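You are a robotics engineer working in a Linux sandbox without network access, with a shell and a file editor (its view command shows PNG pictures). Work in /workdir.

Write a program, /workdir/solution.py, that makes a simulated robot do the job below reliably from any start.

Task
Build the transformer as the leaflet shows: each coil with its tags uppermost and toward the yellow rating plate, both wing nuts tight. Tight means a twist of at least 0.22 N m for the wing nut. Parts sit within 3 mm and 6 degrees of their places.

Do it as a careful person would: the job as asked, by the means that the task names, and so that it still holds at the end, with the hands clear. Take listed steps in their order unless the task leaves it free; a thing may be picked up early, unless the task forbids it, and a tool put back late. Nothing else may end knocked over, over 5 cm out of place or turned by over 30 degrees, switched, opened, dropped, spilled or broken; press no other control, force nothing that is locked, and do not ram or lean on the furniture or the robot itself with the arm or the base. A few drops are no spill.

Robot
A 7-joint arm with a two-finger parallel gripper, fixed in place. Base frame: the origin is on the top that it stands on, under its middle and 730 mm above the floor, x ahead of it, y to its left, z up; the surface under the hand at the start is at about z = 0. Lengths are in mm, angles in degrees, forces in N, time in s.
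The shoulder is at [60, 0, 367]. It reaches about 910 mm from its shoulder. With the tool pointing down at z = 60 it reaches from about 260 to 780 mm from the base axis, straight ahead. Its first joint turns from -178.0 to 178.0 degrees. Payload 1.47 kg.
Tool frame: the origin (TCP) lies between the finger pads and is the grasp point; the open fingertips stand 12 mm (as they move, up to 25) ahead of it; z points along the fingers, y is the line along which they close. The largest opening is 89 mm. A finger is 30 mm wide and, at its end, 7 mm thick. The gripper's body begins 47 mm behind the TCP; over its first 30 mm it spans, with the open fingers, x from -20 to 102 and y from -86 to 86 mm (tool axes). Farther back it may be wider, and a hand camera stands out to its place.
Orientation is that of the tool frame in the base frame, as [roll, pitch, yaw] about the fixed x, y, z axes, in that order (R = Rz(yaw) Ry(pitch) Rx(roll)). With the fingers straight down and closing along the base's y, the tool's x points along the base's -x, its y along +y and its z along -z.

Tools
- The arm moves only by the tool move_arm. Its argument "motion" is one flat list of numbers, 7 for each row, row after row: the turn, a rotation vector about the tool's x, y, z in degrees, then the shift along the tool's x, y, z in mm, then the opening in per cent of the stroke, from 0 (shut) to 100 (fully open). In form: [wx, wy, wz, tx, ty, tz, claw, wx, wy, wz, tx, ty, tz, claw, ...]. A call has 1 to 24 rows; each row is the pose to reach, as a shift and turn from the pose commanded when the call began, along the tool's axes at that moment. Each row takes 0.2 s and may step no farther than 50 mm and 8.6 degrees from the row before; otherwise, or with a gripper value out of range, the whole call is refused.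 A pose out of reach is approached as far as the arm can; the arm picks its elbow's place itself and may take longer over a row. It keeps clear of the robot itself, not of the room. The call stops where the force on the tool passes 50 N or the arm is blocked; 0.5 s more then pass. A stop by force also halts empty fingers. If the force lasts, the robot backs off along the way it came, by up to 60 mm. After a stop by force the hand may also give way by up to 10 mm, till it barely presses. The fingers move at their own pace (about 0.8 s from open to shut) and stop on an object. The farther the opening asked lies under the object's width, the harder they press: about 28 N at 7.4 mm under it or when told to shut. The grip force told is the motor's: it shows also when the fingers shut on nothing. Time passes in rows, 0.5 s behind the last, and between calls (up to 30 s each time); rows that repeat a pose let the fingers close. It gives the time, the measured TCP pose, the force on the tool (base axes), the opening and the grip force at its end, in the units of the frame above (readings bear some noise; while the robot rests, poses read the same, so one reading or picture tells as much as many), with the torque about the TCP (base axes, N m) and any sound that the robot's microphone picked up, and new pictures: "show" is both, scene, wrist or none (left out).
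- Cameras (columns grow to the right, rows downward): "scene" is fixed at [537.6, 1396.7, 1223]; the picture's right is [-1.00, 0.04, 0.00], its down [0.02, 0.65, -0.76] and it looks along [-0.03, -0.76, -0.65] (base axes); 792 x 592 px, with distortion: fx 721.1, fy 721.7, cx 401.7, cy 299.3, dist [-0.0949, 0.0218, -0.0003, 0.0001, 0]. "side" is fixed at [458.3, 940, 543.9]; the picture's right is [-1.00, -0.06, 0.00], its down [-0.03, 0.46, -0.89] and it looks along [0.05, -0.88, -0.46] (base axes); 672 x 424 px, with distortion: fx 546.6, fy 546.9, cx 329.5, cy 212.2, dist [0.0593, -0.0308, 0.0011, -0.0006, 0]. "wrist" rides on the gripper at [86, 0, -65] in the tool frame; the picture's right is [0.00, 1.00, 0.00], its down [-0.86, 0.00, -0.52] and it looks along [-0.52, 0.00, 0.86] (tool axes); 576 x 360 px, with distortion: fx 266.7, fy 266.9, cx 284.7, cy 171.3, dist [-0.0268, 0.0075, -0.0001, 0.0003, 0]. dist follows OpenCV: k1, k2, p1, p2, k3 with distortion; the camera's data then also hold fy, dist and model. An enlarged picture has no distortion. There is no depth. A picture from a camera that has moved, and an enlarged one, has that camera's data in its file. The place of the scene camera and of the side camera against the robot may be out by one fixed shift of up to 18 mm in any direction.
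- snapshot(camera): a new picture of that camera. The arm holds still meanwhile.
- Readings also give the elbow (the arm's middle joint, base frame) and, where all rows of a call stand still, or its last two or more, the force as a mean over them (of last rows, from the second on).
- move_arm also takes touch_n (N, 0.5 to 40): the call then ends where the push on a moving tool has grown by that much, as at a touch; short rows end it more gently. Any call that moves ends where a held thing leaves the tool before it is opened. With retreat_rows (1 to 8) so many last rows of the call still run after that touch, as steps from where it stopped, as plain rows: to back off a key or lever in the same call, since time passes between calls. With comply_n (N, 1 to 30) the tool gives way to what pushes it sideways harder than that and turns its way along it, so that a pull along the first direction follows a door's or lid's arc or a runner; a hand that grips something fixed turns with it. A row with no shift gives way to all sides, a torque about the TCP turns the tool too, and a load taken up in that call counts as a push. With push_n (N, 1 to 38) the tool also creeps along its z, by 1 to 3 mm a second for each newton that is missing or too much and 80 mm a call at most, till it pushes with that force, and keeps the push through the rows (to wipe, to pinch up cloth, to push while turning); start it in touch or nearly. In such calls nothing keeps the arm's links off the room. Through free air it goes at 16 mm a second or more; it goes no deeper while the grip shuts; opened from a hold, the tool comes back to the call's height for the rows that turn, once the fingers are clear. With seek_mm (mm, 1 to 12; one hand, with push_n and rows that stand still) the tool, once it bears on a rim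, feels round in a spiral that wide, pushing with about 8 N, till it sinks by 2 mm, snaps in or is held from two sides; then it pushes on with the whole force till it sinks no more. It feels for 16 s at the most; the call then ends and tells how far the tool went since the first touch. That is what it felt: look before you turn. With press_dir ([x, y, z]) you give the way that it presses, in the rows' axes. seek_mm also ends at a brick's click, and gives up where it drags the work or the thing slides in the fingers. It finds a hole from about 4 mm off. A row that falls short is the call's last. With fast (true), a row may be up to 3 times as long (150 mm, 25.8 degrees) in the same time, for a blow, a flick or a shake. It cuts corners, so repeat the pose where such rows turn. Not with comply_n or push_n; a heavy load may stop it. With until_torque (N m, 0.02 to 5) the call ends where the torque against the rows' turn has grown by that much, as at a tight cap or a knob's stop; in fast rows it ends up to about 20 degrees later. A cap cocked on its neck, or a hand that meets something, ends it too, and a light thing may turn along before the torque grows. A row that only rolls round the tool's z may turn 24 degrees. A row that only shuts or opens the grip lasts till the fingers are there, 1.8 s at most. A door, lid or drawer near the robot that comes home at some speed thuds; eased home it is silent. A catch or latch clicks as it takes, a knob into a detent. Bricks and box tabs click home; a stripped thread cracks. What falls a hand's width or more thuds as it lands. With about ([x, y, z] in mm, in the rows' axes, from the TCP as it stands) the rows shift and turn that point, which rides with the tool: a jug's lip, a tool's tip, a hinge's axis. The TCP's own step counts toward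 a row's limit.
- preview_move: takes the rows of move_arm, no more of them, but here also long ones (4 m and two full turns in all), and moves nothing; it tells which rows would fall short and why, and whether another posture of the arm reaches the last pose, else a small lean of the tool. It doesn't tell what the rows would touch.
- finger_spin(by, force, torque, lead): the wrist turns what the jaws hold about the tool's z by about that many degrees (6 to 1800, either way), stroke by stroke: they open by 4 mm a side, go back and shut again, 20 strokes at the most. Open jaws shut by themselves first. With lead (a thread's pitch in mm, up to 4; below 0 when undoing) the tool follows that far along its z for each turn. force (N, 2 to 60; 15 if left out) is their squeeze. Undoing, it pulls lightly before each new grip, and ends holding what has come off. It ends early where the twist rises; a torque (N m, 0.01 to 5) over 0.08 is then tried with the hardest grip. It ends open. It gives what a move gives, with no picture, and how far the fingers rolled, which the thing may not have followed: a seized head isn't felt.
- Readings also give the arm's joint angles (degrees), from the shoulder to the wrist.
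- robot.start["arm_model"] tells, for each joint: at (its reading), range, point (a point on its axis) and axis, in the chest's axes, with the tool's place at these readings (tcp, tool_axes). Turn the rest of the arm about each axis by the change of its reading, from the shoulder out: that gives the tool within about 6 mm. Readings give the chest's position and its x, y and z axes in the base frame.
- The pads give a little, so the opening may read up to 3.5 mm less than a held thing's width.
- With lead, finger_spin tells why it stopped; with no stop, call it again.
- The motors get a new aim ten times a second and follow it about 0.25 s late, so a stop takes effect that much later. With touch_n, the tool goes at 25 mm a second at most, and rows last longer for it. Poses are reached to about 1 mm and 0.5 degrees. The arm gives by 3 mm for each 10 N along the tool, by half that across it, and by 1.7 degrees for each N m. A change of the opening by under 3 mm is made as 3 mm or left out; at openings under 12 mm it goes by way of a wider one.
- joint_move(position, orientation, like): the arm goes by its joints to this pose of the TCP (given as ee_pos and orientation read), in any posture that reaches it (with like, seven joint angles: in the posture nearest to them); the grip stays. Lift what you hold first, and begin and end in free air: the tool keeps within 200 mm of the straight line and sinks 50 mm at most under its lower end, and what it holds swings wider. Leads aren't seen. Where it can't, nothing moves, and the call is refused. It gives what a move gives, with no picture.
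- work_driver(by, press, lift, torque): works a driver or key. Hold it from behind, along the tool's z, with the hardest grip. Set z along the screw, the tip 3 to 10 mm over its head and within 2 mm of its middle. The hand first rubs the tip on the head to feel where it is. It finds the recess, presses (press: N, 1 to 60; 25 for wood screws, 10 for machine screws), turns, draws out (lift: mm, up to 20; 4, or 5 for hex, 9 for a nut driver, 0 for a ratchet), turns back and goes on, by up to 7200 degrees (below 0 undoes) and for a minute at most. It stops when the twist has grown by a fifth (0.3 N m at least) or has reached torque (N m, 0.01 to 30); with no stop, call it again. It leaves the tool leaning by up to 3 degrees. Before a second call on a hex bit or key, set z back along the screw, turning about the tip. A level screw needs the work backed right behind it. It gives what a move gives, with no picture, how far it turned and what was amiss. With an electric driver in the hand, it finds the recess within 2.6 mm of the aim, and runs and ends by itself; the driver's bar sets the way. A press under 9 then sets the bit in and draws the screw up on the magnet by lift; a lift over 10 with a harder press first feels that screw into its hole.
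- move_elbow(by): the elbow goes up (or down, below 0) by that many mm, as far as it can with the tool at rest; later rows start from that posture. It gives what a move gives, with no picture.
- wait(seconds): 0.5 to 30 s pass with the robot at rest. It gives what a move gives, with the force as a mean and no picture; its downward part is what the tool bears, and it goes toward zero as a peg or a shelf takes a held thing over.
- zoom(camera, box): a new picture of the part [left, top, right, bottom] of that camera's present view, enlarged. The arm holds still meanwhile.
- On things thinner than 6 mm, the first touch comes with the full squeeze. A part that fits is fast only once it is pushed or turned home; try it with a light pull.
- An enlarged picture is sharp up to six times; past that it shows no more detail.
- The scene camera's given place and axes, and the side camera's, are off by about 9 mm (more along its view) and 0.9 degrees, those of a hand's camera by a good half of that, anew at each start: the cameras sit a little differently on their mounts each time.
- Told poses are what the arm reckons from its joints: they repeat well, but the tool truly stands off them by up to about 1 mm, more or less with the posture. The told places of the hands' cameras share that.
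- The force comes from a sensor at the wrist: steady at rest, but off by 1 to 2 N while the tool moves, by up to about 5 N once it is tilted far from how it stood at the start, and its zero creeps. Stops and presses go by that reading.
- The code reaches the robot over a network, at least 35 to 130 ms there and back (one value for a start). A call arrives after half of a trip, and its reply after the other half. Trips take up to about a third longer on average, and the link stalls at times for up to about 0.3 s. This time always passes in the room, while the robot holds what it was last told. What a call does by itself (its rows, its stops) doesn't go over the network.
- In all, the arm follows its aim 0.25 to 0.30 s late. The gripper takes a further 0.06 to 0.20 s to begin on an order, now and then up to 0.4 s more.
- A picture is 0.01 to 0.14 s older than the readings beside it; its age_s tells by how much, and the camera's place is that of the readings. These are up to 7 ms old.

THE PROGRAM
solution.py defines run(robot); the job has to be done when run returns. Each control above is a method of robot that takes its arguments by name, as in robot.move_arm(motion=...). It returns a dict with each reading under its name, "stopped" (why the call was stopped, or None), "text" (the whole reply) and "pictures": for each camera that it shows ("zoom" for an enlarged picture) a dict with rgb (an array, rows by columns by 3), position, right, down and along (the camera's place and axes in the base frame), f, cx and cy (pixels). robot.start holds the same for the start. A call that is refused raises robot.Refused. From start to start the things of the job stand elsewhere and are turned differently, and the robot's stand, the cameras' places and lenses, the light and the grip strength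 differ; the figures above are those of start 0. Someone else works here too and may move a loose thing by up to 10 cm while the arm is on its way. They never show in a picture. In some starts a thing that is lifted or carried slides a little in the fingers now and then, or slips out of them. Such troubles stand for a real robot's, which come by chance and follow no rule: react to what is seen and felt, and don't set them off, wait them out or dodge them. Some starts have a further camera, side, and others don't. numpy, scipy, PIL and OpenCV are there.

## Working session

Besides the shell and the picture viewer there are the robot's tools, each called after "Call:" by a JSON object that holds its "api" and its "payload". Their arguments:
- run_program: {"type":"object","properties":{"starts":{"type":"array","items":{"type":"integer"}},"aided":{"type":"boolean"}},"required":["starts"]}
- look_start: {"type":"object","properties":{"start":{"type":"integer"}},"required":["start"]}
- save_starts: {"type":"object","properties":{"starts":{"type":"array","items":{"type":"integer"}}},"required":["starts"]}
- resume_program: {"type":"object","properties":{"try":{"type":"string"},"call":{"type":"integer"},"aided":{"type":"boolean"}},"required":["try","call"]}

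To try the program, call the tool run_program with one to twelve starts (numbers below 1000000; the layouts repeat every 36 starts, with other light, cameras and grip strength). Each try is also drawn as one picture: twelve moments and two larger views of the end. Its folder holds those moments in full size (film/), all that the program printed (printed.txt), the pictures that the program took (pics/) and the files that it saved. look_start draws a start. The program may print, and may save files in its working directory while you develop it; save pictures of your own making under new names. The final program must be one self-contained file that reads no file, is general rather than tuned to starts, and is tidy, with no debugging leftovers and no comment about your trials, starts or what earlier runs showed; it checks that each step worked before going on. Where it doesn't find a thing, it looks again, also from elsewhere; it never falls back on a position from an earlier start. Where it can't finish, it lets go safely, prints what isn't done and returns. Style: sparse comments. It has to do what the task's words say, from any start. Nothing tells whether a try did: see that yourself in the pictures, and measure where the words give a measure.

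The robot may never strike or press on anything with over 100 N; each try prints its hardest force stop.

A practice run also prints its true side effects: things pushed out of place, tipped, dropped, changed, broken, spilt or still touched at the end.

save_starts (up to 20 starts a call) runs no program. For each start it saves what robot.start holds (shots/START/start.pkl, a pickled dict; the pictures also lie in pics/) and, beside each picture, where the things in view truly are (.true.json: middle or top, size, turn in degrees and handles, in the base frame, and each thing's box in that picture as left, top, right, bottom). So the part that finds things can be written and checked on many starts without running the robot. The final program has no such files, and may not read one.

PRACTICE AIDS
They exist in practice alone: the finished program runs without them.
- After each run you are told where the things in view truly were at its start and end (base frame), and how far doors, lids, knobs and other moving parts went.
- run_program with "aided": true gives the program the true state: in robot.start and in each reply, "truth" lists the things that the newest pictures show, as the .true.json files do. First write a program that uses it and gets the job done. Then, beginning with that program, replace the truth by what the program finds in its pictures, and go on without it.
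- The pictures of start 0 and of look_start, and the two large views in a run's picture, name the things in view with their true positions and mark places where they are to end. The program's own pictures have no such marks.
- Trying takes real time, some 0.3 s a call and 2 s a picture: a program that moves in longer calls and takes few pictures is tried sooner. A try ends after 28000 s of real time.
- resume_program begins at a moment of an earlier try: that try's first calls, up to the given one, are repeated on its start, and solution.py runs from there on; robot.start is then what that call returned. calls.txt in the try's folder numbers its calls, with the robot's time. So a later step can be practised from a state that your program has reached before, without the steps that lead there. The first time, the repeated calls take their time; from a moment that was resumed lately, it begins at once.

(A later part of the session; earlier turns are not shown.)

```bash
cd /workdir && cat src/a_geom.py src/b_shapes.py src/c_vision.py
```

```text
"""Builds the transformer: collars, coils, yoke, strap and wing nuts.

Lengths are in mm, angles in degrees, poses are 4 x 4 matrices in the base frame.
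Things are found by fitting their edge models to pictures of the wrist camera.
"""
import copy
import functools
import heapq
import itertools
from dataclasses import dataclass, replace

import cv2
import numpy as np
from numpy.lib.stride_tricks import sliding_window_view
from scipy.spatial import ConvexHull
from scipy.spatial.transform import Rotation

X, Y, Z = np.eye(3)


class Trouble(Exception):
    """A step didn't work, and may be tried again."""


class GiveUp(Exception):
    """The job can't be finished."""


# ---------------------------------------------------------------- geometry

def rot(axis, degrees):
    """Rotation matrices about the x, y or z axis (0, 1, 2)."""
    a = np.radians(np.asarray(degrees, float))
    i, j = (axis + 1) % 3, (axis + 2) % 3
    R = np.zeros(a.shape + (3, 3))
    R[..., axis, axis] = 1
    R[..., i, i] = R[..., j, j] = np.cos(a)
    R[..., j, i] = np.sin(a)
    R[..., i, j] = -np.sin(a)
    return R


def pose(R=np.eye(3), p=(0, 0, 0)):
    T = np.zeros(np.shape(R)[:-2] + (4, 4))
    T[..., :3, :3], T[..., :3, 3], T[..., 3, 3] = R, p, 1
    return T


def shift(x=0, y=0, z=0):
    return pose(p=(x, y, z))


def turn(axis, degrees):
    return pose(rot(axis, degrees))


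def inverse(T):
    return np.linalg.inv(T)


def apply(T, points):
    """Moves points by one pose, or by each pose of a stack."""
    moved = np.asarray(points, float) @ np.swapaxes(T[..., :3, :3], -1, -2)
    return moved + (T[..., None, :3, 3] if np.ndim(points) > 1 else T[..., :3, 3])


def norm(v):
    return np.linalg.norm(v, axis=-1)


def unit(v):
    return np.asarray(v, float) / np.maximum(norm(v), 1e-9)[..., None]


def wrap(degrees):
    return (degrees + 180) % 360 - 180


def heading(v):
    return np.degrees(np.arctan2(v[1], v[0]))


def angle(a, b):
    return np.degrees(np.arccos(np.clip(unit(a) @ unit(b), -1, 1)))


def rotvec(R):
    return Rotation.from_matrix(R).as_rotvec(degrees=True)


def from_rotvec(v):
    return Rotation.from_rotvec(v, degrees=True).as_matrix()


def swing(a, b):
    """The least rotation that turns direction a to direction b."""
    axis = np.cross(a, b)
    return from_rotvec(angle(a, b) * unit(axis if norm(axis) > 1e-6 else np.roll(a, 1)))


def gap(A, B):
    """Distance and angle between two poses."""
    return norm(A[:3, 3] - B[:3, 3]), norm(rotvec(A[:3, :3].T @ B[:3, :3]))


def corners(lo, hi):
    return np.array(list(itertools.product(*zip(lo, hi))), float)


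def beyond(points, frames, halves):
    """Distances from each point to each box."""
    local = np.einsum('bji,abj->abi', frames[:, :3, :3], points[:, None] - frames[:, :3, 3])
    return norm(np.maximum(np.abs(local) - halves, 0))


def overlap(frames, halves, others, other_halves):
    """Whether any box of one set cuts any of the other, by separating axes."""
    i, k = np.nonzero(beyond(frames[:, :3, 3], others, other_halves) < norm(halves)[:, None])
    a, b, T = halves[i], other_halves[k], inverse(frames)[i] @ others[k]
    R, t, size = T[:, :3, :3], T[:, :3, 3], np.abs(T[:, :3, :3]) + 1e-6
    apart = (np.abs(t) > a + np.einsum('nik,nk->ni', size, b)).any(1)
    apart |= (np.abs(np.einsum('nik,ni->nk', R, t)) > b + np.einsum('nik,ni->nk', size, a)).any(1)
    p, q = [1, 2, 0], [2, 0, 1]
    reach = a[:, p, None] * size[:, q] + a[:, q, None] * size[:, p]
    reach += b[:, None, p] * size[:, :, q] + b[:, None, q] * size[:, :, p]
    apart |= (np.abs(t[:, q, None] * R[:, p] - t[:, p, None] * R[:, q]) > reach).any((1, 2))
    return not apart.all()


# ---------------------------------------------------------------- shapes

class Shape:
    """Convex solids, and sample points on the edges that show in a picture."""

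    def __init__(self, step=3.0):
        self.step, self.weight = step, 1
        self.vertices, self.hulls = np.zeros((0, 3)), []
        self.frames, self.halves = np.zeros((0, 4, 4)), np.zeros((0, 3))
        self.points, self.tangents = np.zeros((0, 3)), np.zeros((0, 3))
        self.radii, self.weights = np.zeros(0), np.zeros(0)

    def screen(self, vertices):
        self.hulls.append(np.unique(ConvexHull(vertices).equations.round(4), axis=0).astype(np.float32))

    def solid(self, vertices, frame=np.eye(4)):
        lo, hi = vertices.min(0), vertices.max(0)
        self.frames = np.r_[self.frames, [frame @ shift(*(lo + hi) / 2)]]
        self.halves = np.r_[self.halves, [(hi - lo) / 2]]
        vertices = apply(frame, vertices)
        self.vertices = np.r_[self.vertices, vertices]
        self.screen(vertices)
        self.middle = (self.vertices.min(0) + self.vertices.max(0)) / 2
        self.radius = norm(self.vertices - self.middle).max()

    def block(self, x, y, z, frame=np.eye(4)):
        self.solid(corners(*zip(x, y, z)), frame)

    def samples(self, points, tangents, radius=0):
        self.points = np.r_[self.points, points]
        self.tangents = np.r_[self.tangents, np.broadcast_to(tangents, points.shape)]
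        self.radii = np.r_[self.radii, np.full(len(points), radius)]
        self.weights = np.r_[self.weights, np.full(len(points), self.weight)]

    def line(self, a, b, radius=0):
        a, b = np.array(a, float), np.array(b, float)
        n = int(norm(b - a) / self.step + 0.51)
        self.samples(a + np.outer((np.arange(n) + 0.5) / max(n, 1), b - a), unit(b - a), radius)

    def loop(self, points):
        for a, b in zip(points, np.roll(points, -1, 0)):
            self.line(a, b)

    def rectangle(self, x, y, z):
        self.loop([(x[0], y[0], z), (x[1], y[0], z), (x[1], y[1], z), (x[0], y[1], z)])

    def circle(self, x, radius, z, n=12):
        rays = rot(2, np.arange(n) * 360 / n) @ X
        self.samples((x, 0, z) + radius * rays, np.cross(Z, rays))

    def prism(self, base, rise):
        base = np.array(base, float)
        self.solid(np.r_[base, base + rise])
        self.loop(base)
        self.loop(base + rise)
        for point in base:
            self.line(point, point + rise)

    def box(self, x, y, z):
        self.prism([(x[i], y[k], z[0]) for i, k in ((0, 0), (1, 0), (1, 1), (0, 1))],
                   Z * (z[1] - z[0]))

    def tube(self, x, radius, z):
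        ring = x * X + radius * rot(2, np.arange(0, 360, 30)) @ X
        self.solid(np.r_[ring + z[0] * Z, ring + z[1] * Z])
        for side in (-radius, radius):
            self.line((x, 0, z[0]), (x, 0, z[1]), side)

    def thinned(self, count):
        sparse = copy.copy(self)
        keep = np.unique(np.linspace(0, len(self.points) - 1, count).astype(int))
        for name in ('points', 'tangents', 'radii', 'weights'):
            setattr(sparse, name, getattr(self, name)[keep])
        return sparse

    def outline(self, eyes):
        """The sample points; those of a tube go to its flanks as each eye sees them."""
        return self.points + self.radii[:, None] * unit(np.cross(Z, eyes[:, None] - self.points))

    def hides(self, eyes, points, inset):
        """Whether a solid, shrunk by the inset, stands between each eye and its points."""
        hidden = np.zeros(points.shape[:-1], bool)
        eyes, points = eyes[:, None].astype(np.float32), points.astype(np.float32)
        for planes in self.hulls:
            start, end = (np.tensordot(planes[:, :3], v, (1, 2)) for v in (points, eyes))
            fall = start - end
            t = (start + planes[:, 3, None, None] + inset) / np.where(fall, fall, 1e-9)
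            hidden |= np.where(fall >= 0, t, 0).max(0) < np.where(fall < 0, t, 1).min(0)
        return hidden


def span(half, middle=0):
    return middle - half, middle + half


LEGS = (-36, 36)
WING = ((5.5, 2), (17, 9), (19, 18.5), (12, 21), (5.5, 9.8))
CLAMP_TOP, LEG_TOP, STUD_TOP, BOARD_TOP = 34, 105, 141, 9


@functools.cache
def core_shape():
    s = Shape(4)
    s.box(span(79.4), span(54.6), (0, 7.7))
    s.rectangle(span(36.3), (-51.9, -23.7), 8.1)
    s.block(span(36), span(12.5), (0, CLAMP_TOP + 1))
    for side, x in zip((-1, 1), LEGS):
        s.box(span(61.5), span(1.95, 14.45 * side), (7.7, CLAMP_TOP))
        s.box(span(12.5, x), span(12.5), (7.7, LEG_TOP - 1.5))
        s.rectangle(span(11, x), span(11), LEG_TOP)
        s.tube(x, 3, (LEG_TOP, STUD_TOP - 1))
        s.circle(x, 2, STUD_TOP, 6)
    return s


def plate_shape():
    s = Shape(2.5)
    s.box(span(23.8), span(23.8), (0, 6))
    s.rectangle(span(14.25), span(14.25), 6)
    return s


def collar_shape():
    s = plate_shape()
    s.hulls.clear()
    section = ((23.8, 0), (23.8, 6), (14.25, 6), (13, 4.75), (13, 1.25), (14.25, 0))
    for R in rot(2, range(0, 360, 90)):
        s.screen(np.array([(x, y, z) for x in span(23.8) for y, z in section]) @ R)
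    for half, z in ((13, 4.75), (13, 1.25), (14.25, 0)):
        s.rectangle(span(half), span(half), z)
    return s


def bobbin_shape(height, band):
    s = Shape(2.5)
    s.box(span(25), span(25), (0, 2.2))
    s.box(span(25), span(25), (height - 2.2, height))
    s.box(span(24.3), span(24.3), span(band, height / 2))
    s.block(span(23), span(23), (1, height - 1))
    for z in (0, height):
        s.rectangle(span(13.05), span(13.05), z)
    return s


def coil_shape(height, band):
    s = bobbin_shape(height, band)
    s.weight = 1.5
    for x in (-19, 19):
        s.box(span(4, x), (-29.1, -25), (height - 4.8, height - 0.3))
        s.box(span(2.8, x), (-36.1, -29.1), (height - 2.7, height - 1.9))
    return s


def bar_shape():
    s = Shape(2.5)
    s.box(span(48.5), span(12.5), (0, 24))
    return s


def yoke_shape():
    s = bar_shape()
    s.weight = 3
    for x, z in itertools.product(LEGS, (0, 24)):
        s.circle(x, 3.45, z)
    return s


@functools.cache
def strap_shape():
    s = Shape(2.5)
    s.block(span(56), span(15), (0, 4.5))
    for side, z in itertools.product((-1, 1), (0, 4.5)):
        s.line((-52, 15 * side, z), (52, 15 * side, z))
        s.line((56 * side, -11, z), (56 * side, 11, z))
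    s.weight = 2
    for x, z in itertools.product(LEGS, (0, 4.5)):
        s.circle(x, 3.4, z)
    return s


@functools.cache
def nut_shape():
    s = Shape(1.2)
    s.tube(0, 7.5, (0, 9.6))
    for z in (0, 9.6):
        s.circle(0, 7.5, z, 32)
        s.circle(0, 3.3, z, 16)
    for side in (-1, 1):
        s.prism([(side * x, -1.7, z) for x, z in WING], 3.4 * Y)
    return s


def pinched_nut_shape():
    """What shows of a nut whose wings lie between the pads: the edges that run across them."""
    s, nut = Shape(0.6), nut_shape()
    s.hulls, s.middle = nut.hulls, nut.middle
    for side, (x, z) in itertools.product((-1, 1), WING):
        s.line((side * x, -1.2, z), (side * x, 1.2, z))
    s.weight = 0.5
    for z in (0, 9.6):
        s.circle(0, 7.5, z, 78)
    s.weights *= 5
    return s


def board_shape(side):
    """A board with its two collar stands and its peg; the one at +x also has the strap's rests."""
    s = Shape(8)
    s.box(span(130), span(110), (0, BOARD_TOP))
    for x in (-85, -5):
        s.block(span(17, side * x), span(17, -45), (0, 15.5))
        s.block(span(10, side * x), span(10, -45), (0, 20))
    s.block(span(2.5, side * 85), span(2.5, -65), (0, 19))
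    for y in (19, 61) if side > 0 else ():
        s.block(span(20, 85), span(3.5, y), (0, 17))
    return s


def leaflet_shape():
    s = Shape(10)
    sheet = shift(0, -98, 7.5) @ turn(0, 60)
    s.block(span(210), (0, 300), (-6, 0), sheet)
    s.block(span(210), span(98), (0, 7))
    s.loop(apply(sheet, [(-210, 0, 0), (210, 0, 0), (210, 300, 0), (-210, 300, 0)]))
    return s


def room_shape():
    """The wall and its shelf, in the frame of the core."""
    s = Shape()
    s.block(span(900), (410, 500), (0, 1200))
    s.block(span(900), (190, 500), (610, 1200))
    return s


def stand_shape():
    """The robot's own stand."""
    s = Shape()
    s.block(span(138), (-125, 220), (60, 102))
    s.block(span(110), span(110), (0, 60))
    for yaw in (0, 45):
        s.block(span(48), span(48), (100, 400), shift(60) @ turn(2, yaw))
    s.block(span(33), span(33), (100, 1200), shift(-100, 180) @ turn(2, 45))
    return s


def fingertip(width):
    """How far the fingertips stand ahead of the TCP at this opening."""
    return np.sqrt(55 ** 2 - (width / 2 - 8.94) ** 2) - 30.04


@functools.cache
def finger_shape(width):
    s = Shape()
    y, z = width / 2, fingertip(width)
    finger = ((15, 0, 7, -40, 0), (8.5, 7, 13, -40, -6), (14, -2, 17, -54, -36),
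              (7, 13, 30, -68, -44), (6, 25, 42, -92, -55))
    for (half, inner, outer, back, front), side in itertools.product(finger, (-1, 1)):
        s.block(span(half), (side * (y + inner), side * (y + outer)), (z + back, z + front))
    return s


@functools.cache
def hand_shape(width):
    s = copy.deepcopy(finger_shape(width))
    s.block(span(23), span(52), (-77, -45))
    s.block(span(38), span(57), (-160, -75))
    s.block((-54, -25), span(18), (-128, -77))
    s.block((68, 111), span(19), (-99, -56))
    s.block((30, 85), span(9), (-128, -73))
    return s


# ---------------------------------------------------------------- vision

DIRECTIONS = 12


class Edges:
    """Gradients of a picture's log colours, at a coarser scale."""

    def __init__(self, rgb, shrink):
        small = cv2.resize(rgb.astype(np.float32), None, fx=1 / shrink, fy=1 / shrink,
                           interpolation=cv2.INTER_AREA)
        small = np.log(cv2.GaussianBlur(small, (0, 0), 0.8) + 20)
        self.x, self.y = cv2.Sobel(small, -1, 1, 0) / 8, cv2.Sobel(small, -1, 0, 1) / 8
        self.size = np.hypot(norm(self.x), norm(self.y))
        self.shrink, self.faint = shrink, max(0.018, 2.5 * float(np.quantile(self.size, 0.4)))

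    def cells(self, pixels):
        return (pixels + 0.5) / self.shrink - 0.5

    def strength(self, response):
        """From 0 for none to 1 for a clear edge."""
        square = np.maximum(response, 0) ** 2
        return square / (square + self.faint ** 2)

    def profiles(self, pixels, normals, steps):
        """The response to edges along a line across each pixel."""
        probes = (self.cells(pixels)[:, None] + steps[:, None] * normals[:, None]).astype(np.float32)
        x, y = (cv2.remap(g, probes, None, cv2.INTER_LINEAR) for g in (self.x, self.y))
        nx, ny = normals.T[:, :, None, None]
        return norm(x * nx + y * ny) - norm(x * ny - y * nx)

    def maps(self):
        """For each direction, how near each cell is to such an edge, from 0 to 100."""
        maps = []
        for a in np.arange(DIRECTIONS) * np.pi / DIRECTIONS:
            c, s = np.float32(np.cos(a)), np.float32(np.sin(a))
            found = self.strength(norm(self.x * c + self.y * s) - 1.5 * norm(self.x * s - self.y * c))
            maps.append(65 * cv2.GaussianBlur(cv2.dilate(found, None), (0, 0), 0.8) + 35 * found)
        return np.array(maps).astype(np.uint8)


class Picture:
    """An undistorted picture of the wrist camera."""

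    def __init__(self, data, arm):
        self.rgb, self.focal = data['rgb'], data['f']
        self.centre = np.array([data['cx'], data['cy']])
        self.arm, self.tool, self.joints = arm, arm.tool, arm.joints
        self.covers = [(finger_shape(round(arm.width) + 3 * (arm.load is not None)), arm.tool)]
        self.levels = {}

    @property
    def camera(self):
        return self.tool @ self.arm.mount

    def project(self, points):
        seen = apply(inverse(self.camera), points)
        return self.centre + self.focal * seen[..., :2] / np.maximum(seen[..., 2:], 1)

    def rays(self, pixels):
        flat = (pixels - self.centre) / self.focal
        return np.concatenate([flat, np.ones_like(flat[..., :1])], -1) @ self.camera[:3, :3].T

    def locate(self, pixels, height):
        """Where the pixels' rays meet level planes."""
        eye, rays = self.camera[:3, 3], self.rays(pixels)
        return eye + rays * ((height - eye[2]) / np.minimum(rays[..., 2], -0.05))[..., None]

    def grain(self, point):
        """The size of a pixel at a point."""
        return max(apply(inverse(self.camera), point)[2], 1) / self.focal

    def inside(self, pixels):
        return ((pixels > 3) & (pixels < np.array(self.rgb.shape[1::-1]) - 4)).all(-1)

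    def edges(self, grain, point):
        """The edges at a scale whose cells are about this large at a point."""
        level = max(round(3 * np.log2(grain / self.grain(point))), 0)
        if level not in self.levels:
            self.levels[level] = Edges(self.rgb, 2 ** (level / 3))
        return self.levels[level]

    def uncovered(self, points, others=(), margin=1):
        """Which points lie in the picture, and behind neither the fingers nor the others."""
        flat, eye = points.reshape(-1, 3), self.camera[:3, 3]
        shown, rays = self.inside(self.project(flat)), unit(flat - eye)
        for shape, T in (*self.covers, *others):
            middle = apply(T, shape.middle) - eye
            near = shown & (middle @ middle - (rays @ middle) ** 2 < (shape.radius + margin) ** 2)
            if near.any():
                back = inverse(T)
                shown[near] = ~shape.hides(apply(back, eye)[None], apply(back, flat[near])[None], -margin)[0]
        return shown.reshape(points.shape[:-1])

    def tint(self, points):
        """Logs of red over green and of blue over green at the points that are in view."""
        pixels = self.project(points[self.uncovered(points)]).round().astype(int)
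        colours = np.log(self.rgb[pixels[:, 1], pixels[:, 0]] + 5.0)
        return (colours[:, ::2] - colours[:, 1:2]).T

    def outline(self, shape, poses):
        """A shape's edge points at each pose, their pixels and normals, and which face the eye."""
        eyes = apply(inverse(poses), self.camera[:3, 3])
        local = shape.outline(eyes)
        points = apply(poses, local)
        pixels = self.project(points)
        along = unit(self.project(apply(poses, local + 0.1 * shape.tangents)) - pixels)
        slant = np.abs((unit(local - eyes[:, None]) * shape.tangents).sum(-1))
        shown = (slant < 0.97) & ~shape.hides(eyes, local, 0.2)
        return points, pixels, along[..., ::-1] * (-1, 1), shown

    def visible(self, shape, T, others):
        points, pixels, normals, shown = (v[0] for v in self.outline(shape, T[None]))
        shown &= self.uncovered(points, others)
        return points[shown], pixels[shown], normals[shown], shape.weights[shown]

    def measure(self, shape, T, reach, others=()):
        """Finds the nearest edge for each model point.

        Gives the points, the normals of the planes through the eye and those edges, and
        the edges' strengths.
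        """
        points, pixels, normals, _ = self.visible(shape, T, others)
        if not len(points):
            return points, points, np.zeros(0)
        edges = self.edges(max(reach / 7, 0.2), points.mean(0))
        limit = max(reach / self.grain(points.mean(0)) / edges.shrink, 2)
        steps = np.arange(-int(limit) - 1, int(limit) + 2)
        response = edges.profiles(pixels, normals, steps)
        before, here, after = response[:, :-2], response[:, 1:-1], response[:, 2:]
        peaks = (here > before) & (here >= after)
        offsets = steps[1:-1] + peaks * (before - after) / np.minimum(before - 2 * here + after, -1e-9) / 2
        strengths = peaks * edges.strength(here) * np.exp(-2 * (offsets / limit) ** 2)
        best = np.arange(len(points)), strengths.argmax(1)
        pixels = pixels + edges.shrink * offsets[best][:, None] * normals
        planes = np.cross(self.rays(pixels), self.rays(pixels + normals[:, ::-1] * (-1, 1)))
        return points, unit(planes), strengths[best]

    def evidence(self, shape, T, others=()):
        """The length of a pose's edges that the picture bears out, and their length in view."""
        points, pixels, normals, worth = self.visible(shape, T, others)
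        if not len(points):
            return np.zeros(2)
        grain, edges = self.grain(points.mean(0)), self.edges(0.15 + shape.step / 8, points.mean(0))
        response = edges.profiles(pixels, normals, np.arange(-6, 7))
        here = response[:, 5:8].max(1)
        found = edges.strength(here) * np.clip(here / np.maximum(response[:, 3:10].max(1), 1e-6), 0, 1) ** 2
        apart = pixels[:, None] - pixels
        across = np.abs((apart * normals).sum(-1)) / edges.shrink
        twins = np.maximum(1 - norm(apart) * grain / shape.step, 0) * (across < 2) * (normals @ normals.T) ** 4
        lengths = worth * shape.step / twins.sum(1)
        return np.array([found @ lengths, lengths.sum()])

    def sweep(self, shape, poses, reach, grain, others=()):
        """Slides the outline of each pose over the picture; gives the best places and scores."""
        middles = apply(poses, shape.middle)
        edges = self.edges(grain, middles.mean(0))
        m = int(reach / self.grain(middles.mean(0)) / edges.shrink) + 1
        maps = np.pad(edges.maps, ((0, 0), (m, m + 1), (m, m + 1)))
        windows = sliding_window_view(maps, (2 * m + 1, 2 * m + 1), axis=(1, 2))
        points, pixels, normals, shown = self.outline(shape.thinned(240), poses)
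        places, which = np.unique((points[shown] // 4).astype(np.int64) @ (1, 1 << 12, 1 << 24),
                                  return_index=True, return_inverse=True)[1:]
        shown[shown] = self.uncovered(points[shown][places], others)[which]
        shown &= self.inside(pixels)
        bins = np.round(heading(np.moveaxis(normals, -1, 0)) * DIRECTIONS / 180).astype(int) % DIRECTIONS
        cells = edges.cells(pixels).round().astype(int)
        scores, slides = np.zeros(len(poses)), np.zeros((len(poses), 2))
        for i, use in enumerate(shown):
            sums = windows[bins[i, use], cells[i, use, 1], cells[i, use, 0]].sum(0, np.uint16)
            scores[i] = sums.max() / 100 / (use.sum() + 15)
            slides[i] = np.unravel_index(sums.argmax(), sums.shape)[::-1]
        moved = poses.copy()
        pixels = self.project(middles) + (slides - m) * edges.shrink
        moved[:, :3, 3] += self.locate(pixels, middles[:, 2]) - middles
        return moved, scores

    def peaks(self, values, apart, count):
        """The pixels where a map of the picture is highest, best first."""
        rows, columns = np.nonzero((values == cv2.dilate(values, np.ones((apart, apart)))) & (values > 0))
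        return np.c_[columns, rows][np.argsort(-values[rows, columns])[:count]].astype(float)

    def yellow_spots(self):
        red, green, blue = np.log(cv2.GaussianBlur(self.rgb.astype(np.float32), (0, 0), 3) + 15).transpose(2, 0, 1)
        return self.locate(self.peaks(green - blue - 1.5 * np.abs(red - green) - 0.1, 25, 8), 8)

    def busy_spots(self, known):
        """Places where edges run in several directions, and no known thing hides the bench."""
        height, width = self.rgb.shape[:2]
        grid = np.stack(np.meshgrid(np.arange(1.5, width, 4), np.arange(1.5, height, 4)), -1)
        free = self.uncovered(self.locate(grid, BOARD_TOP + 6), known, 4).astype(np.float32)
        free = cv2.resize(cv2.erode(free, None), None, fx=4, fy=4)[:height, :width]
        edges = self.edges(0.01, self.locate(self.centre, 0))
        weight = free * edges.strength(edges.size / 1.5) / (edges.size + 1e-6) ** 2
        xx, xy, yy = (cv2.GaussianBlur((a * b).sum(-1) * weight, (0, 0), 6)
                      for a, b in itertools.combinations_with_replacement((edges.x, edges.y), 2))
        lesser = (xx + yy - np.hypot(xx - yy, 2 * xy)) / 2
        return self.locate(self.peaks(lesser - 0.025, 21, 40), BOARD_TOP + 6)


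def nudged(T, about, change):
    """A pose turned about a point by change[:3] (radians), then shifted by change[3:6]."""
    return shift(*(about + change[3:6])) @ pose(from_rotvec(np.degrees(change[:3]))) @ shift(*-about) @ T


def weights(picture, point, strengths, misses, reach):
    grain = picture.grain(point)
    return strengths / (0.4 + grain) ** 2 / (1 + (misses / (0.3 * reach + grain / 2)) ** 2)


def fit(shape, T, pictures, slack, others=(), reaches=(4, 3, 2, 1.5, 1, 1), axes=np.eye(3)):
    """Refines a pose; the slack tells how far it may turn and shift along the axes.

    Gives the pose as each picture has it, for they differ a little with the arm's posture.
    """
    first, count = T, len(pictures)
    drift = [min(0.03 + 0.03 * norm((p.joints - pictures[-1].joints)[:6]),
                 0.4 + 0.004 * norm(p.camera[:3, 3] - T[:3, 3])) for p in pictures]
    stiffness = np.diag(np.r_[np.radians(slack[:3]), slack[3:], np.repeat(drift, 3)] ** -2.0)
    for part in (np.s_[:3, :3], np.s_[3:6, 3:6]):
        stiffness[part] = axes @ stiffness[part] @ axes.T
    offsets = np.zeros((count, 3))
    for reach in reaches:
        middle = apply(T, shape.middle)
        strayed = np.r_[np.radians(rotvec(T[:3, :3] @ first[:3, :3].T)),
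                        middle - apply(first, shape.middle), offsets.ravel()]
        normal, pull = stiffness.copy(), -stiffness @ strayed
        for k, picture in enumerate(pictures):
            points, planes, strengths = picture.measure(shape, shift(*offsets[k]) @ T, reach, others)
            misses = ((points - picture.camera[:3, 3]) * planes).sum(1)
            J = np.c_[np.cross(points - middle, planes), planes, np.kron(np.eye(count)[k], planes)]
            weighted = J.T * weights(picture, middle, strengths, misses, reach)
            normal += weighted @ J
            pull -= weighted @ misses
        change = np.linalg.solve(normal, pull)
        T, offsets = nudged(T, middle, change), offsets + change[6:].reshape(-1, 3)
    return np.array([shift(*offset) @ T for offset in offsets])


def judge(shape, T, picture, others=()):
    """A pose's merit (edges borne out against edges missed), and the share that is borne out."""
    found, length = picture.evidence(shape, T, others)
    return np.array([found - 0.4 * length, found / (length + 20)])


def calibrate(arm, shape, pictures, poses):
    """Finds how the camera sits on the hand from views of a thing that stands level on the bench.

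    The poses are the thing's as each picture alone has it; gives its true pose.
    """
    T = shift(*np.mean(poses, 0)[:2, 3]) @ turn(2, heading(poses[-1][:3, 0]))
    slack = np.r_[np.radians((0.1, 0.1, 9)), 99, 99, 0.2, np.radians((0.6, 0.6, 0.5)), 6, 6, 6]
    stiffness, told = slack ** -2.0, arm.mount
    for reach in (2, 3, 2, 2, 1.5, 1.5, 1, 1, 1):
        off = inverse(told) @ arm.mount
        strayed = np.r_[np.radians(rotvec(swing(Z, T[:3, 2]))), 0, 0, T[2, 3],
                        np.radians(rotvec(off[:3, :3])), off[:3, 3]]
        normal, pull = np.diag(stiffness), -stiffness * strayed
        for picture, seen in zip(pictures, poses):
            points, planes, strengths = picture.measure(shape, seen, reach)
            R, eye = picture.camera[:3, :3], picture.camera[:3, 3]
            trust = weights(picture, T[:3, 3], strengths, ((points - eye) * planes).sum(1), reach)
            points = apply(T @ inverse(seen), points)
            J = np.c_[np.cross(points - T[:3, 3], planes), planes,
                      -np.cross(points - eye, planes) @ R, -planes @ R]
            normal += (J.T * trust) @ J
            pull -= (J.T * trust) @ ((points - eye) * planes).sum(1)
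        change = np.linalg.solve(normal, pull)
        T = nudged(T, T[:3, 3], change[:6])
        arm.mount = arm.mount @ nudged(np.eye(4), np.zeros(3), change[6:])
        poses = [T] * len(pictures)
    return T
```

```bash
cd /workdir && cat src/d_kin.py src/e_arm.py src/f_kinds.py
```

```text
# ---------------------------------------------------------------- kinematics

SHOULDER = np.array([60, 0, 367.0])
UPPER_ARM = np.array([52.5, 0, 293])
FOREARM = np.array([-77.5, 0, 342.5])
WRIST_TO_TCP = np.array([-76, 0, 246.9])
JOINT_LOW = np.array([-175, -116, -175, -3, -175, -90, -175])
JOINT_HIGH = np.array([175, 118, 175, 181, 175, 145, 175])
BALL = 54


def forward(q):
    """The tool's poses at these joint angles, and the middles of balls that cover the arm."""
    q = np.asarray(q, float)
    R3 = rot(2, q[..., 0]) @ rot(1, q[..., 1]) @ rot(2, q[..., 2])
    R4 = R3 @ rot(1, q[..., 3])
    R5 = R4 @ rot(2, q[..., 4])
    R6 = R5 @ rot(1, q[..., 5])
    elbow = SHOULDER + R3 @ UPPER_ARM
    wrist = elbow + R4 @ FOREARM
    balls = [elbow + R3 @ (0, y, 0) for y in (-45, 45)]
    balls += [elbow + R4 @ (-77.5, 0, z) for z in (90, 170, 250)]
    balls += [wrist + R5 @ (0, y, 0) for y in (-40, 40)]
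    balls += [wrist + R6 @ (-76, 0, z) for z in (10, 70)]
    return pose(R6 @ rot(2, q[..., 6] + 180), wrist + R6 @ WRIST_TO_TCP), np.stack(balls, -2)


def solutions(tool):
    """Joint angles that reach a pose, sampled over the last joint."""
    q7 = np.arange(-168, 169, 3.0)
    R6 = tool[:3, :3] @ rot(2, -q7 - 180)
    reach = tool[:3, 3] - R6 @ WRIST_TO_TCP - SHOULDER
    a, b = norm(UPPER_ARM), norm(FOREARM)
    cosine = (norm(reach) ** 2 - a * a - b * b) / (2 * a * b)
    q4 = np.degrees(np.arccos(np.clip(cosine, -1, 1))) + angle(UPPER_ARM, FOREARM)
    reach4 = rot(1, -q4) @ UPPER_ARM + FOREARM
    reach6 = np.einsum('nji,nj->ni', R6, reach)
    sine = -reach6[:, 1] / reach4[:, 0]
    real = (np.abs(cosine) < 0.985) & (np.abs(sine) < 0.97)
    q4, q7, R6, reach4, reach6, sine = (v[real] for v in (q4, q7, R6, reach4, reach6, sine))
    found = []
    for q5 in (np.degrees(np.arcsin(sine)), wrap(180 - np.degrees(np.arcsin(sine)))):
        q6 = wrap(heading((reach4[:, 2], reach4[:, 0] * np.cos(np.radians(q5))))
                  - heading((reach6[:, 2], reach6[:, 0])))
        R3 = R6 @ rot(1, -q6) @ rot(2, -q5) @ rot(1, -q4)
        q1, q3 = heading((R3[:, 0, 2], R3[:, 1, 2])), heading((-R3[:, 2, 0], R3[:, 2, 1]))
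        q2 = np.degrees(np.arccos(np.clip(R3[:, 2, 2], -1, 1)))
        found += [np.c_[q1, q2, q3, q4, q5, q6, q7],
                  np.c_[wrap(q1 + 180), -q2, wrap(q3 + 180), q4, q5, q6, q7]]
    q = np.concatenate(found)
    return q[((q > JOINT_LOW + 6) & (q < JOINT_HIGH - 6)).all(1)]


def strain(q):
    """How awkward postures are: near a joint's limit, twisted, or with the elbow low."""
    room = np.minimum(q - JOINT_LOW, JOINT_HIGH - q)
    elbow = (rot(1, q[:, 1]) @ rot(2, q[:, 2]) @ UPPER_ARM)[:, 2]
    return (10 * np.maximum(18 - room, 0).sum(1) + 0.5 * (297 - elbow)
            + 0.6 * np.abs(q[:, 2]) + 0.3 * np.abs(q[:, 4]))


def nearest(tool, joints, space=None):
    """The posture at a pose that is nearest to the given one, or None if all are far from it."""
    q = solutions(tool)
    if space is not None and len(q):
        q = q[space.admits(q, 9)]
    far = norm(q - joints)
    return q[far.argmin()] if len(q) and far.min() < 70 else None


def raised(joints, space):
    """Some postures above the given one, drawn inward or outward."""
    tool = forward(joints)[0]
    inward = unit((SHOULDER - tool[:3, 3]) * (1, 1, 0))
    moves = ((70, 0), (70, 70), (60, -80), (150, 0), (150, 90), (150, -60), (240, 0), (240, 150), (0, 130))
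    found = (nearest(shift(*(min(rise, 340 - tool[2, 3]) * Z + pull * inward)) @ tool, joints, space)
             for rise, pull in moves)
    return [q for q in found if q is not None]


def scattered(joints):
    """Some postures about the given one, with the tool higher or farther out."""
    q = joints + np.random.default_rng(0).normal(size=(200, 7)) * (15, 15, 15, 15, 25, 20, 30)
    q = q[((q > JOINT_LOW + 6) & (q < JOINT_HIGH - 6)).all(1)]
    moves = forward(q)[0][:, :3, 3] - forward(joints)[0][:3, 3]
    outward = unit((forward(joints)[0][:3, 3] - SHOULDER) * (1, 1, 0))
    return q[np.argsort(-unit(moves) @ (Z + 0.3 * outward))[:15]]


class Space:
    """What the robot has to keep clear of: (shape, pose, margin) for each obstacle."""

    def __init__(self, obstacles):
        self.frames = np.concatenate([T @ shape.frames for shape, T, _ in obstacles])
        self.halves = np.concatenate([shape.halves + margin for shape, _, margin in obstacles])

    def blocks(self, shape, poses, margin=0):
        frames = poses[..., None, :, :] @ shape.frames
        halves = shape.halves + np.broadcast_to(margin, poses.shape[:-2])[..., None, None]
        return overlap(frames.reshape(-1, 4, 4), halves.reshape(-1, 3), self.frames, self.halves)

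    def admits(self, q, margin=10):
        balls = forward(q)[1]
        room = beyond(balls.reshape(-1, 3), self.frames, self.halves).min(1)
        return room.reshape(balls.shape[:-1]).min(-1) > BALL + margin

    def posture(self, tool, joints, also=(), step=6):
        """An easy posture at a pose, from which the arm can also go on to the other poses."""
        q = solutions(tool)
        if not len(q):
            return None
        q = q[self.admits(q)]
        for best in q[np.argsort(strain(q) + 0.1 * np.abs(q - joints).sum(1))][:24:step]:
            further = [nearest(other, best) for other in also]
            if all(p is not None and self.admits(p) for p in further):
                return best
        return None


# ---------------------------------------------------------------- the arm

FULL_WIDTH = 88.8
STILL = np.zeros(6)
CAMERA = pose(rot(1, -31.2) @ rot(2, 90), (86.4, 0, -64.3))


def viewpoint(point, bearing, lean, distance, above=0):
    """The tool's pose at which the camera, on the side of the bearing, looks at a point."""
    R = rot(2, bearing) @ rot(1, -lean) @ rot(0, 180)
    return pose(R, point - R @ apply(CAMERA, (0, -above, distance)))


@dataclass
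class Load:
    """What the fingers hold: its shape, its pose in the tool's frame and its width."""
    shape: Shape
    pose: np.ndarray
    width: float


class Arm:
    def __init__(self, robot):
        self.robot = robot
        self.mount = CAMERA
        self.opening = FULL_WIDTH
        self.load = None
        self.refused = []
        self.note(robot.start)

    def note(self, reply):
        R = Rotation.from_euler('xyz', reply['orientation'], degrees=True).as_matrix()
        self.tool = pose(R, reply['ee_pos'])
        self.joints = np.array(reply['joint angles'], float)
        self.force, self.moment = np.array(reply['force']), np.array(reply['moment'])
        self.width = reply['width']
        return reply.get('stopped')

    def rows(self, steps, **options):
        """Runs rows of (turn, shift); tells why they were stopped, if they were."""
        claw = np.clip(100 * self.opening / FULL_WIDTH, 0, 100)
        motion = [float(v) for step in steps for v in (*step, claw)]
        return self.note(self.robot.move_arm(motion=motion, **options))

    def jaws(self, opening, then=(STILL,), **options):
        """Opens or shuts the fingers, then runs these rows."""
        self.opening = opening
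        return self.rows([STILL, *then], **options)

    def carried(self):
        return [] if self.load is None else [(self.load.shape, self.tool @ self.load.pose)]

    def lost(self):
        """Whether the fingers have shut where they should hold a load."""
        return self.load is not None and self.width < 0.6 * self.load.width - 0.5

    def glide(self, goal, step=25, **options):
        """Moves in a straight line; tells whether it got there."""
        way = inverse(self.tool) @ goal
        way = np.r_[rotvec(way[:3, :3]), way[:3, 3]]
        n = int(min(max(norm(way[:3]) / 6, norm(way[3:]) / step) + 1, 24))
        stopped = self.rows(np.outer(np.arange(1, n + 1) / n, way), **options)
        distance, turned = gap(self.tool, goal)
        return not stopped and distance < 3 and turned < 2

    def blocked(self, space, tools, margin):
        if space.blocks(hand_shape(round(self.width)), tools, margin):
            return True
        return self.load is not None and space.blocks(self.load.shape, tools @ self.load.pose, margin)

    def fits(self, space, q, margins):
        return space.admits(q, margins).all() and not self.blocked(space, forward(q)[0], margins)

    def is_free(self, space, a, b, ends, least, margin):
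        """Whether the even way between two postures is free; less room will do near the ends."""
        q = np.linspace(a, b, int(norm(b - a) / 1.8) + 3)
        path = forward(q)[0][:, :3, 3]
        if norm(path[:, None] - np.linspace(path[0], path[-1], 20)).min(1).max() > 130:
            return False
        if any(norm(a - start) + norm(b - end) < 40 for start, end in self.refused):
            return False
        if path[:, 2].min() < min(path[0, 2], path[-1, 2]) - 30:
            return False
        return self.fits(space, q, np.minimum((2 * norm(q[:, None] - ends) + least).min(1), margin))

    def route(self, space, goal):
        """The quickest free way to a posture, by way of others if need be."""
        ends = np.array([self.joints, goal])
        least = next((room for room in (-2, -8, -15) if self.fits(space, self.joints, room)), -25) - 3, -5
        bearings = [heading(tool[:3, 3] - SHOULDER) for tool in forward(ends)[0]]
        rests = [(bearing, -15, 0, 140, 0, 55, roll) for bearing in np.linspace(*bearings, 3)
                 for roll in (ends[:, 6].mean(), -90, 0, 90)[:1 + 3 * bool(self.refused)]]
        plain = np.array([*ends, *rests, *raised(ends[0], space), *raised(ends[1], space)])
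        for margin, detours in ((22, False), (8, False), (8, True)):
            nodes = np.r_[plain, scattered(ends[0]), scattered(ends[1])] if detours else plain
            costs = np.abs(nodes[:, None] - nodes).max(2) + 40 - 40 * np.eye(len(nodes))
            queue, reached = [(0, 0, [0])], set()
            while queue:
                _, spent, way = heapq.heappop(queue)
                here = way[-1]
                if here in reached or reached and not self.is_free(space, *nodes[way[-2:]], ends, least, margin):
                    continue
                if here == 1:
                    return nodes[way[1:]]
                reached.add(here)
                for k, cost in enumerate(spent + costs[here]):
                    heapq.heappush(queue, (cost + costs[k, 1], cost, way + [k]))
        return None

    def swing_to(self, q):
        """Moves by the joints; tells whether the arm got there."""
        tool = forward(q)[0]
        angles = Rotation.from_matrix(tool[:3, :3]).as_euler('xyz', degrees=True)
        try:
            stopped = self.note(self.robot.joint_move(
                position=tool[:3, 3].tolist(), orientation=angles.tolist(), like=q.tolist()))
        except self.robot.Refused:
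            return False
        return not stopped and gap(self.tool, tool)[0] < 8

    def follow(self, route):
        """Goes through postures, in short pieces where the wrist turns over, to keep to the way."""
        for end in route:
            start = self.joints
            flip = abs(end[4] - start[4]) if max(abs(end[4]), abs(start[4])) > 70 else 0
            for q in np.linspace(start, end, int(flip / (28 if self.load else 55)) + 2)[1:]:
                before = self.joints
                if not self.swing_to(q):
                    if not self.lost():
                        self.refused.append((start, end))
                        self.swing_to(before)
                    return False
        return True

    def reach(self, space, posture):
        for _ in range(5):
            route = self.route(space, posture)
            if route is None:
                break
            if self.follow(route):
                return True
            if self.lost():
                break
        return False

    def unwind(self):
        """Turns the last joint to its middle and brings the elbow up, in free air."""
        if abs(self.joints[2]) > 40:
            self.follow([np.r_[self.joints[:6], 0]])
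            self.note(self.robot.move_elbow(by=200))

    def picture(self, points=None):
        """A picture of the wrist camera, enlarged about these points."""
        size = np.array([576, 360])
        low, high = np.zeros(2), size
        if points is not None:
            seen = apply(inverse(self.tool @ self.mount), points)
            pixels = (284.7, 171.3) + 266.7 * seen[:, :2] / np.maximum(seen[:, 2:], 20)
            extent = size * np.clip((np.ptp(pixels, axis=0) / size).max(), 1 / 6, 1)
            low = np.clip((pixels.min(0) + pixels.max(0) - extent) / 2, 0, size - extent)
            high = low + extent
        reply = self.robot.zoom(camera='wrist', box=[int(round(v)) for v in (*low, *high)])
        return Picture(reply['pictures']['zoom'], self)


# ---------------------------------------------------------------- the things

def ring(half, z):
    return np.array([(x, y, z) for x in (-half, 0, half) for y in (-half, 0, half) if x or y], float)


def leaning(tilt, bearings, period=360, up=Z):
    """Rests that lean off the one with this side up, as (side up, turn after which it repeats)."""
    return [(swing(Z, up) @ rot(2, bearing) @ rot(1, tilt) @ Z, period) for bearing in bearings]


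@dataclass(eq=False)
class Kind:
    """A sort of thing. It is searched by its sketch, which is the same for all its twins."""
    name: str
    count: int
    least: float
    shape: Shape
    sketch: Shape
    rests: list
    twins: list
    paint: np.ndarray
    painted: object

    def poses(self, place):
        """The ways in which it may lie at a place: for each rest, its turns."""
        step = min(260 / self.sketch.radius, 12)
        for up, period in self.rests:
            R = swing(up, Z)
            T = pose(R, -R @ self.sketch.middle)
            T[2, 3] -= apply(T, self.sketch.vertices)[:, 2].min()
            yaws = np.linspace(0, period, int(period / step) + 1, endpoint=False)
            yield shift(*place) @ turn(2, yaws) @ T


def coil_kind(name, height, band, painted):
    rests = [(Z, 90), (X, 180), *leaning(7, (0, 45)), *leaning(12, (0, 30, 60)), *leaning(19, (0, 30, 60))]
    twins = [turn(2, yaw) @ flip for yaw in range(0, 360, 90)
             for flip in (SAME, shift(z=height) @ turn(1, 180))]
    paint = np.r_[ring(24.3, height / 2 - 2.5), ring(24.3, height / 2 + 2.5)]
    return Kind(name, 2, 120, coil_shape(height, band), bobbin_shape(height, band), rests, twins, paint, painted)


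SAME = np.eye(4)
COLLAR = Kind('collar', 4, 80, collar_shape(), plate_shape(), [(Z, 90), *leaning(13, (0, 45))], [SAME],
              np.r_[ring(17, 6), ring(21, 6)], lambda red, blue: red + blue / 2 > 0.22)
YELLOW = coil_kind('yellow coil', 30, 6.5, lambda red, blue: (red > -0.05) & (blue < -0.55))
GREEN = coil_kind('green coil', 24, 5.4, lambda red, blue: red < -0.08)
STRAP = Kind('strap', 1, 110, strap_shape(), strap_shape(), [(Z, 180), *leaning(6, [0]), *leaning(18, [90])],
             [SAME], ring(9, 4.5) * (3, 1, 1), lambda red, blue: blue - red > -0.08)
YOKE = Kind('yoke', 1, 130, yoke_shape(), bar_shape(),
            [(Z, 180), (X, 90), *leaning(6, [0]), *leaning(12, (0, 50)), *leaning(20, [90])],
            [SAME, shift(z=12) @ turn(0, 90) @ shift(z=-12)],
            np.concatenate([ring(12.5, z) * (2.5, 1, 1) for z in (0, 12, 24)]),
            lambda red, blue: (red > -0.06) & (red < 0.25) & (blue - red < 0))
NUT = Kind('wing nut', 2, 40, nut_shape(), nut_shape(),
           [(Z, 180), (-Z, 180), (Y, 360), *leaning(22, range(0, 360, 45), up=Y), *leaning(20, (0, 90)),
            *leaning(43, (0, 30, -30))], [SAME],
           np.array([(x, y, z) for x, z in ((-14, 14), (14, 14), (-11, 10), (11, 10)) for y in (-1.7, 1.7)]),
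           lambda red, blue: (red < 0.4) & (blue > -0.7))
KINDS, COILS = (COLLAR, YELLOW, GREEN, STRAP, YOKE, NUT), (YELLOW, GREEN)
CORE = Kind('core', 1, 200, core_shape(), core_shape(), [(Z, 180)], [SAME, turn(2, 180)],
            ring(1, 8.1) * (30, 10, 1) - 37.8 * Y, lambda red, blue: (red > -0.1) & (blue < -0.45))
PINCHED_NUT = pinched_nut_shape()
LEAFLET, ROOM, STAND = leaflet_shape(), room_shape(), stand_shape()
BOARDS = {side: board_shape(side) for side in (-1, 1)}


@dataclass(eq=False)
class Thing:
    kind: Kind
    pose: np.ndarray
    pictures: list = ()
    merit: float = 0
    share: float = 0

    @property
    def middle(self):
        return apply(self.pose, self.kind.shape.middle)

    @property
    def body(self):
        return self.kind.shape, self.pose


def painted_share(kind, T, pictures):
    votes = []
    for picture in pictures:
        facing = ~kind.shape.hides(apply(inverse(T), picture.camera[None, :3, 3]), kind.paint[None], 0.5)[0]
        votes.append(kind.painted(*picture.tint(apply(T, kind.paint[facing]))))
    votes = np.concatenate(votes)
    return (votes.sum() + 0.5) / (len(votes) + 1)


def rated(kind, shape, poses, pictures, others):
    """A thing with the merit that its edges and its colour give it."""
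    merit, share = np.mean([judge(shape, *view, others) for view in zip(poses, pictures)], 0)
    merit *= min(0.3 + painted_share(kind, poses[-1], pictures), 1)
    return Thing(kind, poses[-1], pictures, merit, share)


def assess(kind, T, pictures, others, hover, rough=False):
    """Fits a thing, or roughly its sketch, to pictures; it is drawn to the height of its rest."""
    shape = kind.sketch if rough else kind.shape
    level = np.abs(T[2, :3]).max() > 0.9993
    stages = ((1 / 30, 0.1, 0.3, (4, 3, 2)) if level else (1 / 30, 10, 2, (4, 3, 2)),
              (1 / 70, 10, 0.4, (1.5, 1, 1) if level else (3, 2, 1.5, 1)))
    for limit, tilt, rise, reaches in stages:
        ray, height = apply(T, shape.middle) - pictures[-1].camera[:3, 3], hover(shape, T)
        if abs(height) < limit * norm(ray):
            T = shift(*ray * height / max(-ray[2], norm(ray) / 2)) @ T
        else:
            rise = 6
        poses = fit(shape, T, pictures, (tilt, tilt, 12, 10, 10, rise), others, reaches)
        T = poses[-1]
    return rated(kind, shape, poses, pictures, others)


def best_of(things):
    def rank(thing):
        level = np.abs(thing.pose[2, :3]).max() > 0.999
        return thing.merit * (1.08 if level else 1) / thing.kind.least ** 0.3
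    return max(filter(None, things), key=rank, default=None)


def best_twin(thing, pictures, others, hover):
    return best_of(assess(thing.kind, thing.pose @ twin, pictures, others, hover) for twin in thing.kind.twins)


def identify(kinds, place, reach, picture, others, hover):
    """The thing that explains the picture best about a place, or None."""
    found = []
    for kind in kinds:
        rests = list(kind.poses(place))
        poses, scores = picture.sweep(kind.sketch, np.concatenate(rests), reach + kind.shape.radius / 2,
                                      0.8 if kind is NUT else 1.2, others)
        groups = np.split(np.arange(len(poses)), np.cumsum([len(rest) for rest in rests])[:-1])
        bests = sorted((group[scores[group].argmax()] for group in groups), key=lambda i: -scores[i])
        best = best_of(assess(kind, poses[i], [picture], others, hover, rough=True)
                       for i in bests[:5] if scores[i] > max(0.5, scores.max() - 0.12))
        if best and best.share > 0.5:
            found.append(best_twin(best, [picture], others, hover))
    return best_of(found)


def in_hand(shape, held, centre, loose, picture):
    """Where a held thing is now, and the share of its edges that bears this out.

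    It may have slid down between the pads, and turned by about so many degrees.
    """
    tool, found = picture.tool, []
    down = -tool[2, :3] * (1, 0, 1)
    for tilt, slide in itertools.product((0, -2 * loose, 2 * loose), (0, 2, 4, 6, 8, 11, 14, -2)):
        T = tool @ nudged(held, centre, np.r_[np.radians(tilt) * Y, slide * down])
        slack = (loose / 2, loose, loose / 2, loose / 2, 0.5, loose / 2)
        T = inverse(tool) @ fit(shape, T, [picture], slack, (), (2, 2, 1.5, 1, 0.7), tool[:3, :3])[0]
        merit, share = judge(shape, tool @ T, picture)
        moved, turned = apply(T @ inverse(held), centre) - centre, gap(T, held)[1]
        found.append((merit * np.exp(-0.04 * turned / loose - 0.01 * norm(moved)
                                     - 0.03 * norm(np.cross(moved, down))), share, T))
        if found[0][1] > 0.72:
            break
    _, share, T = max(found, key=lambda way: way[0])
    return T, share


def alike(kinds):
    """These kinds, and those that may be taken for them."""
    return [kind for kind in KINDS if kind in kinds or kind in COILS and set(kinds) & set(COILS)]
```

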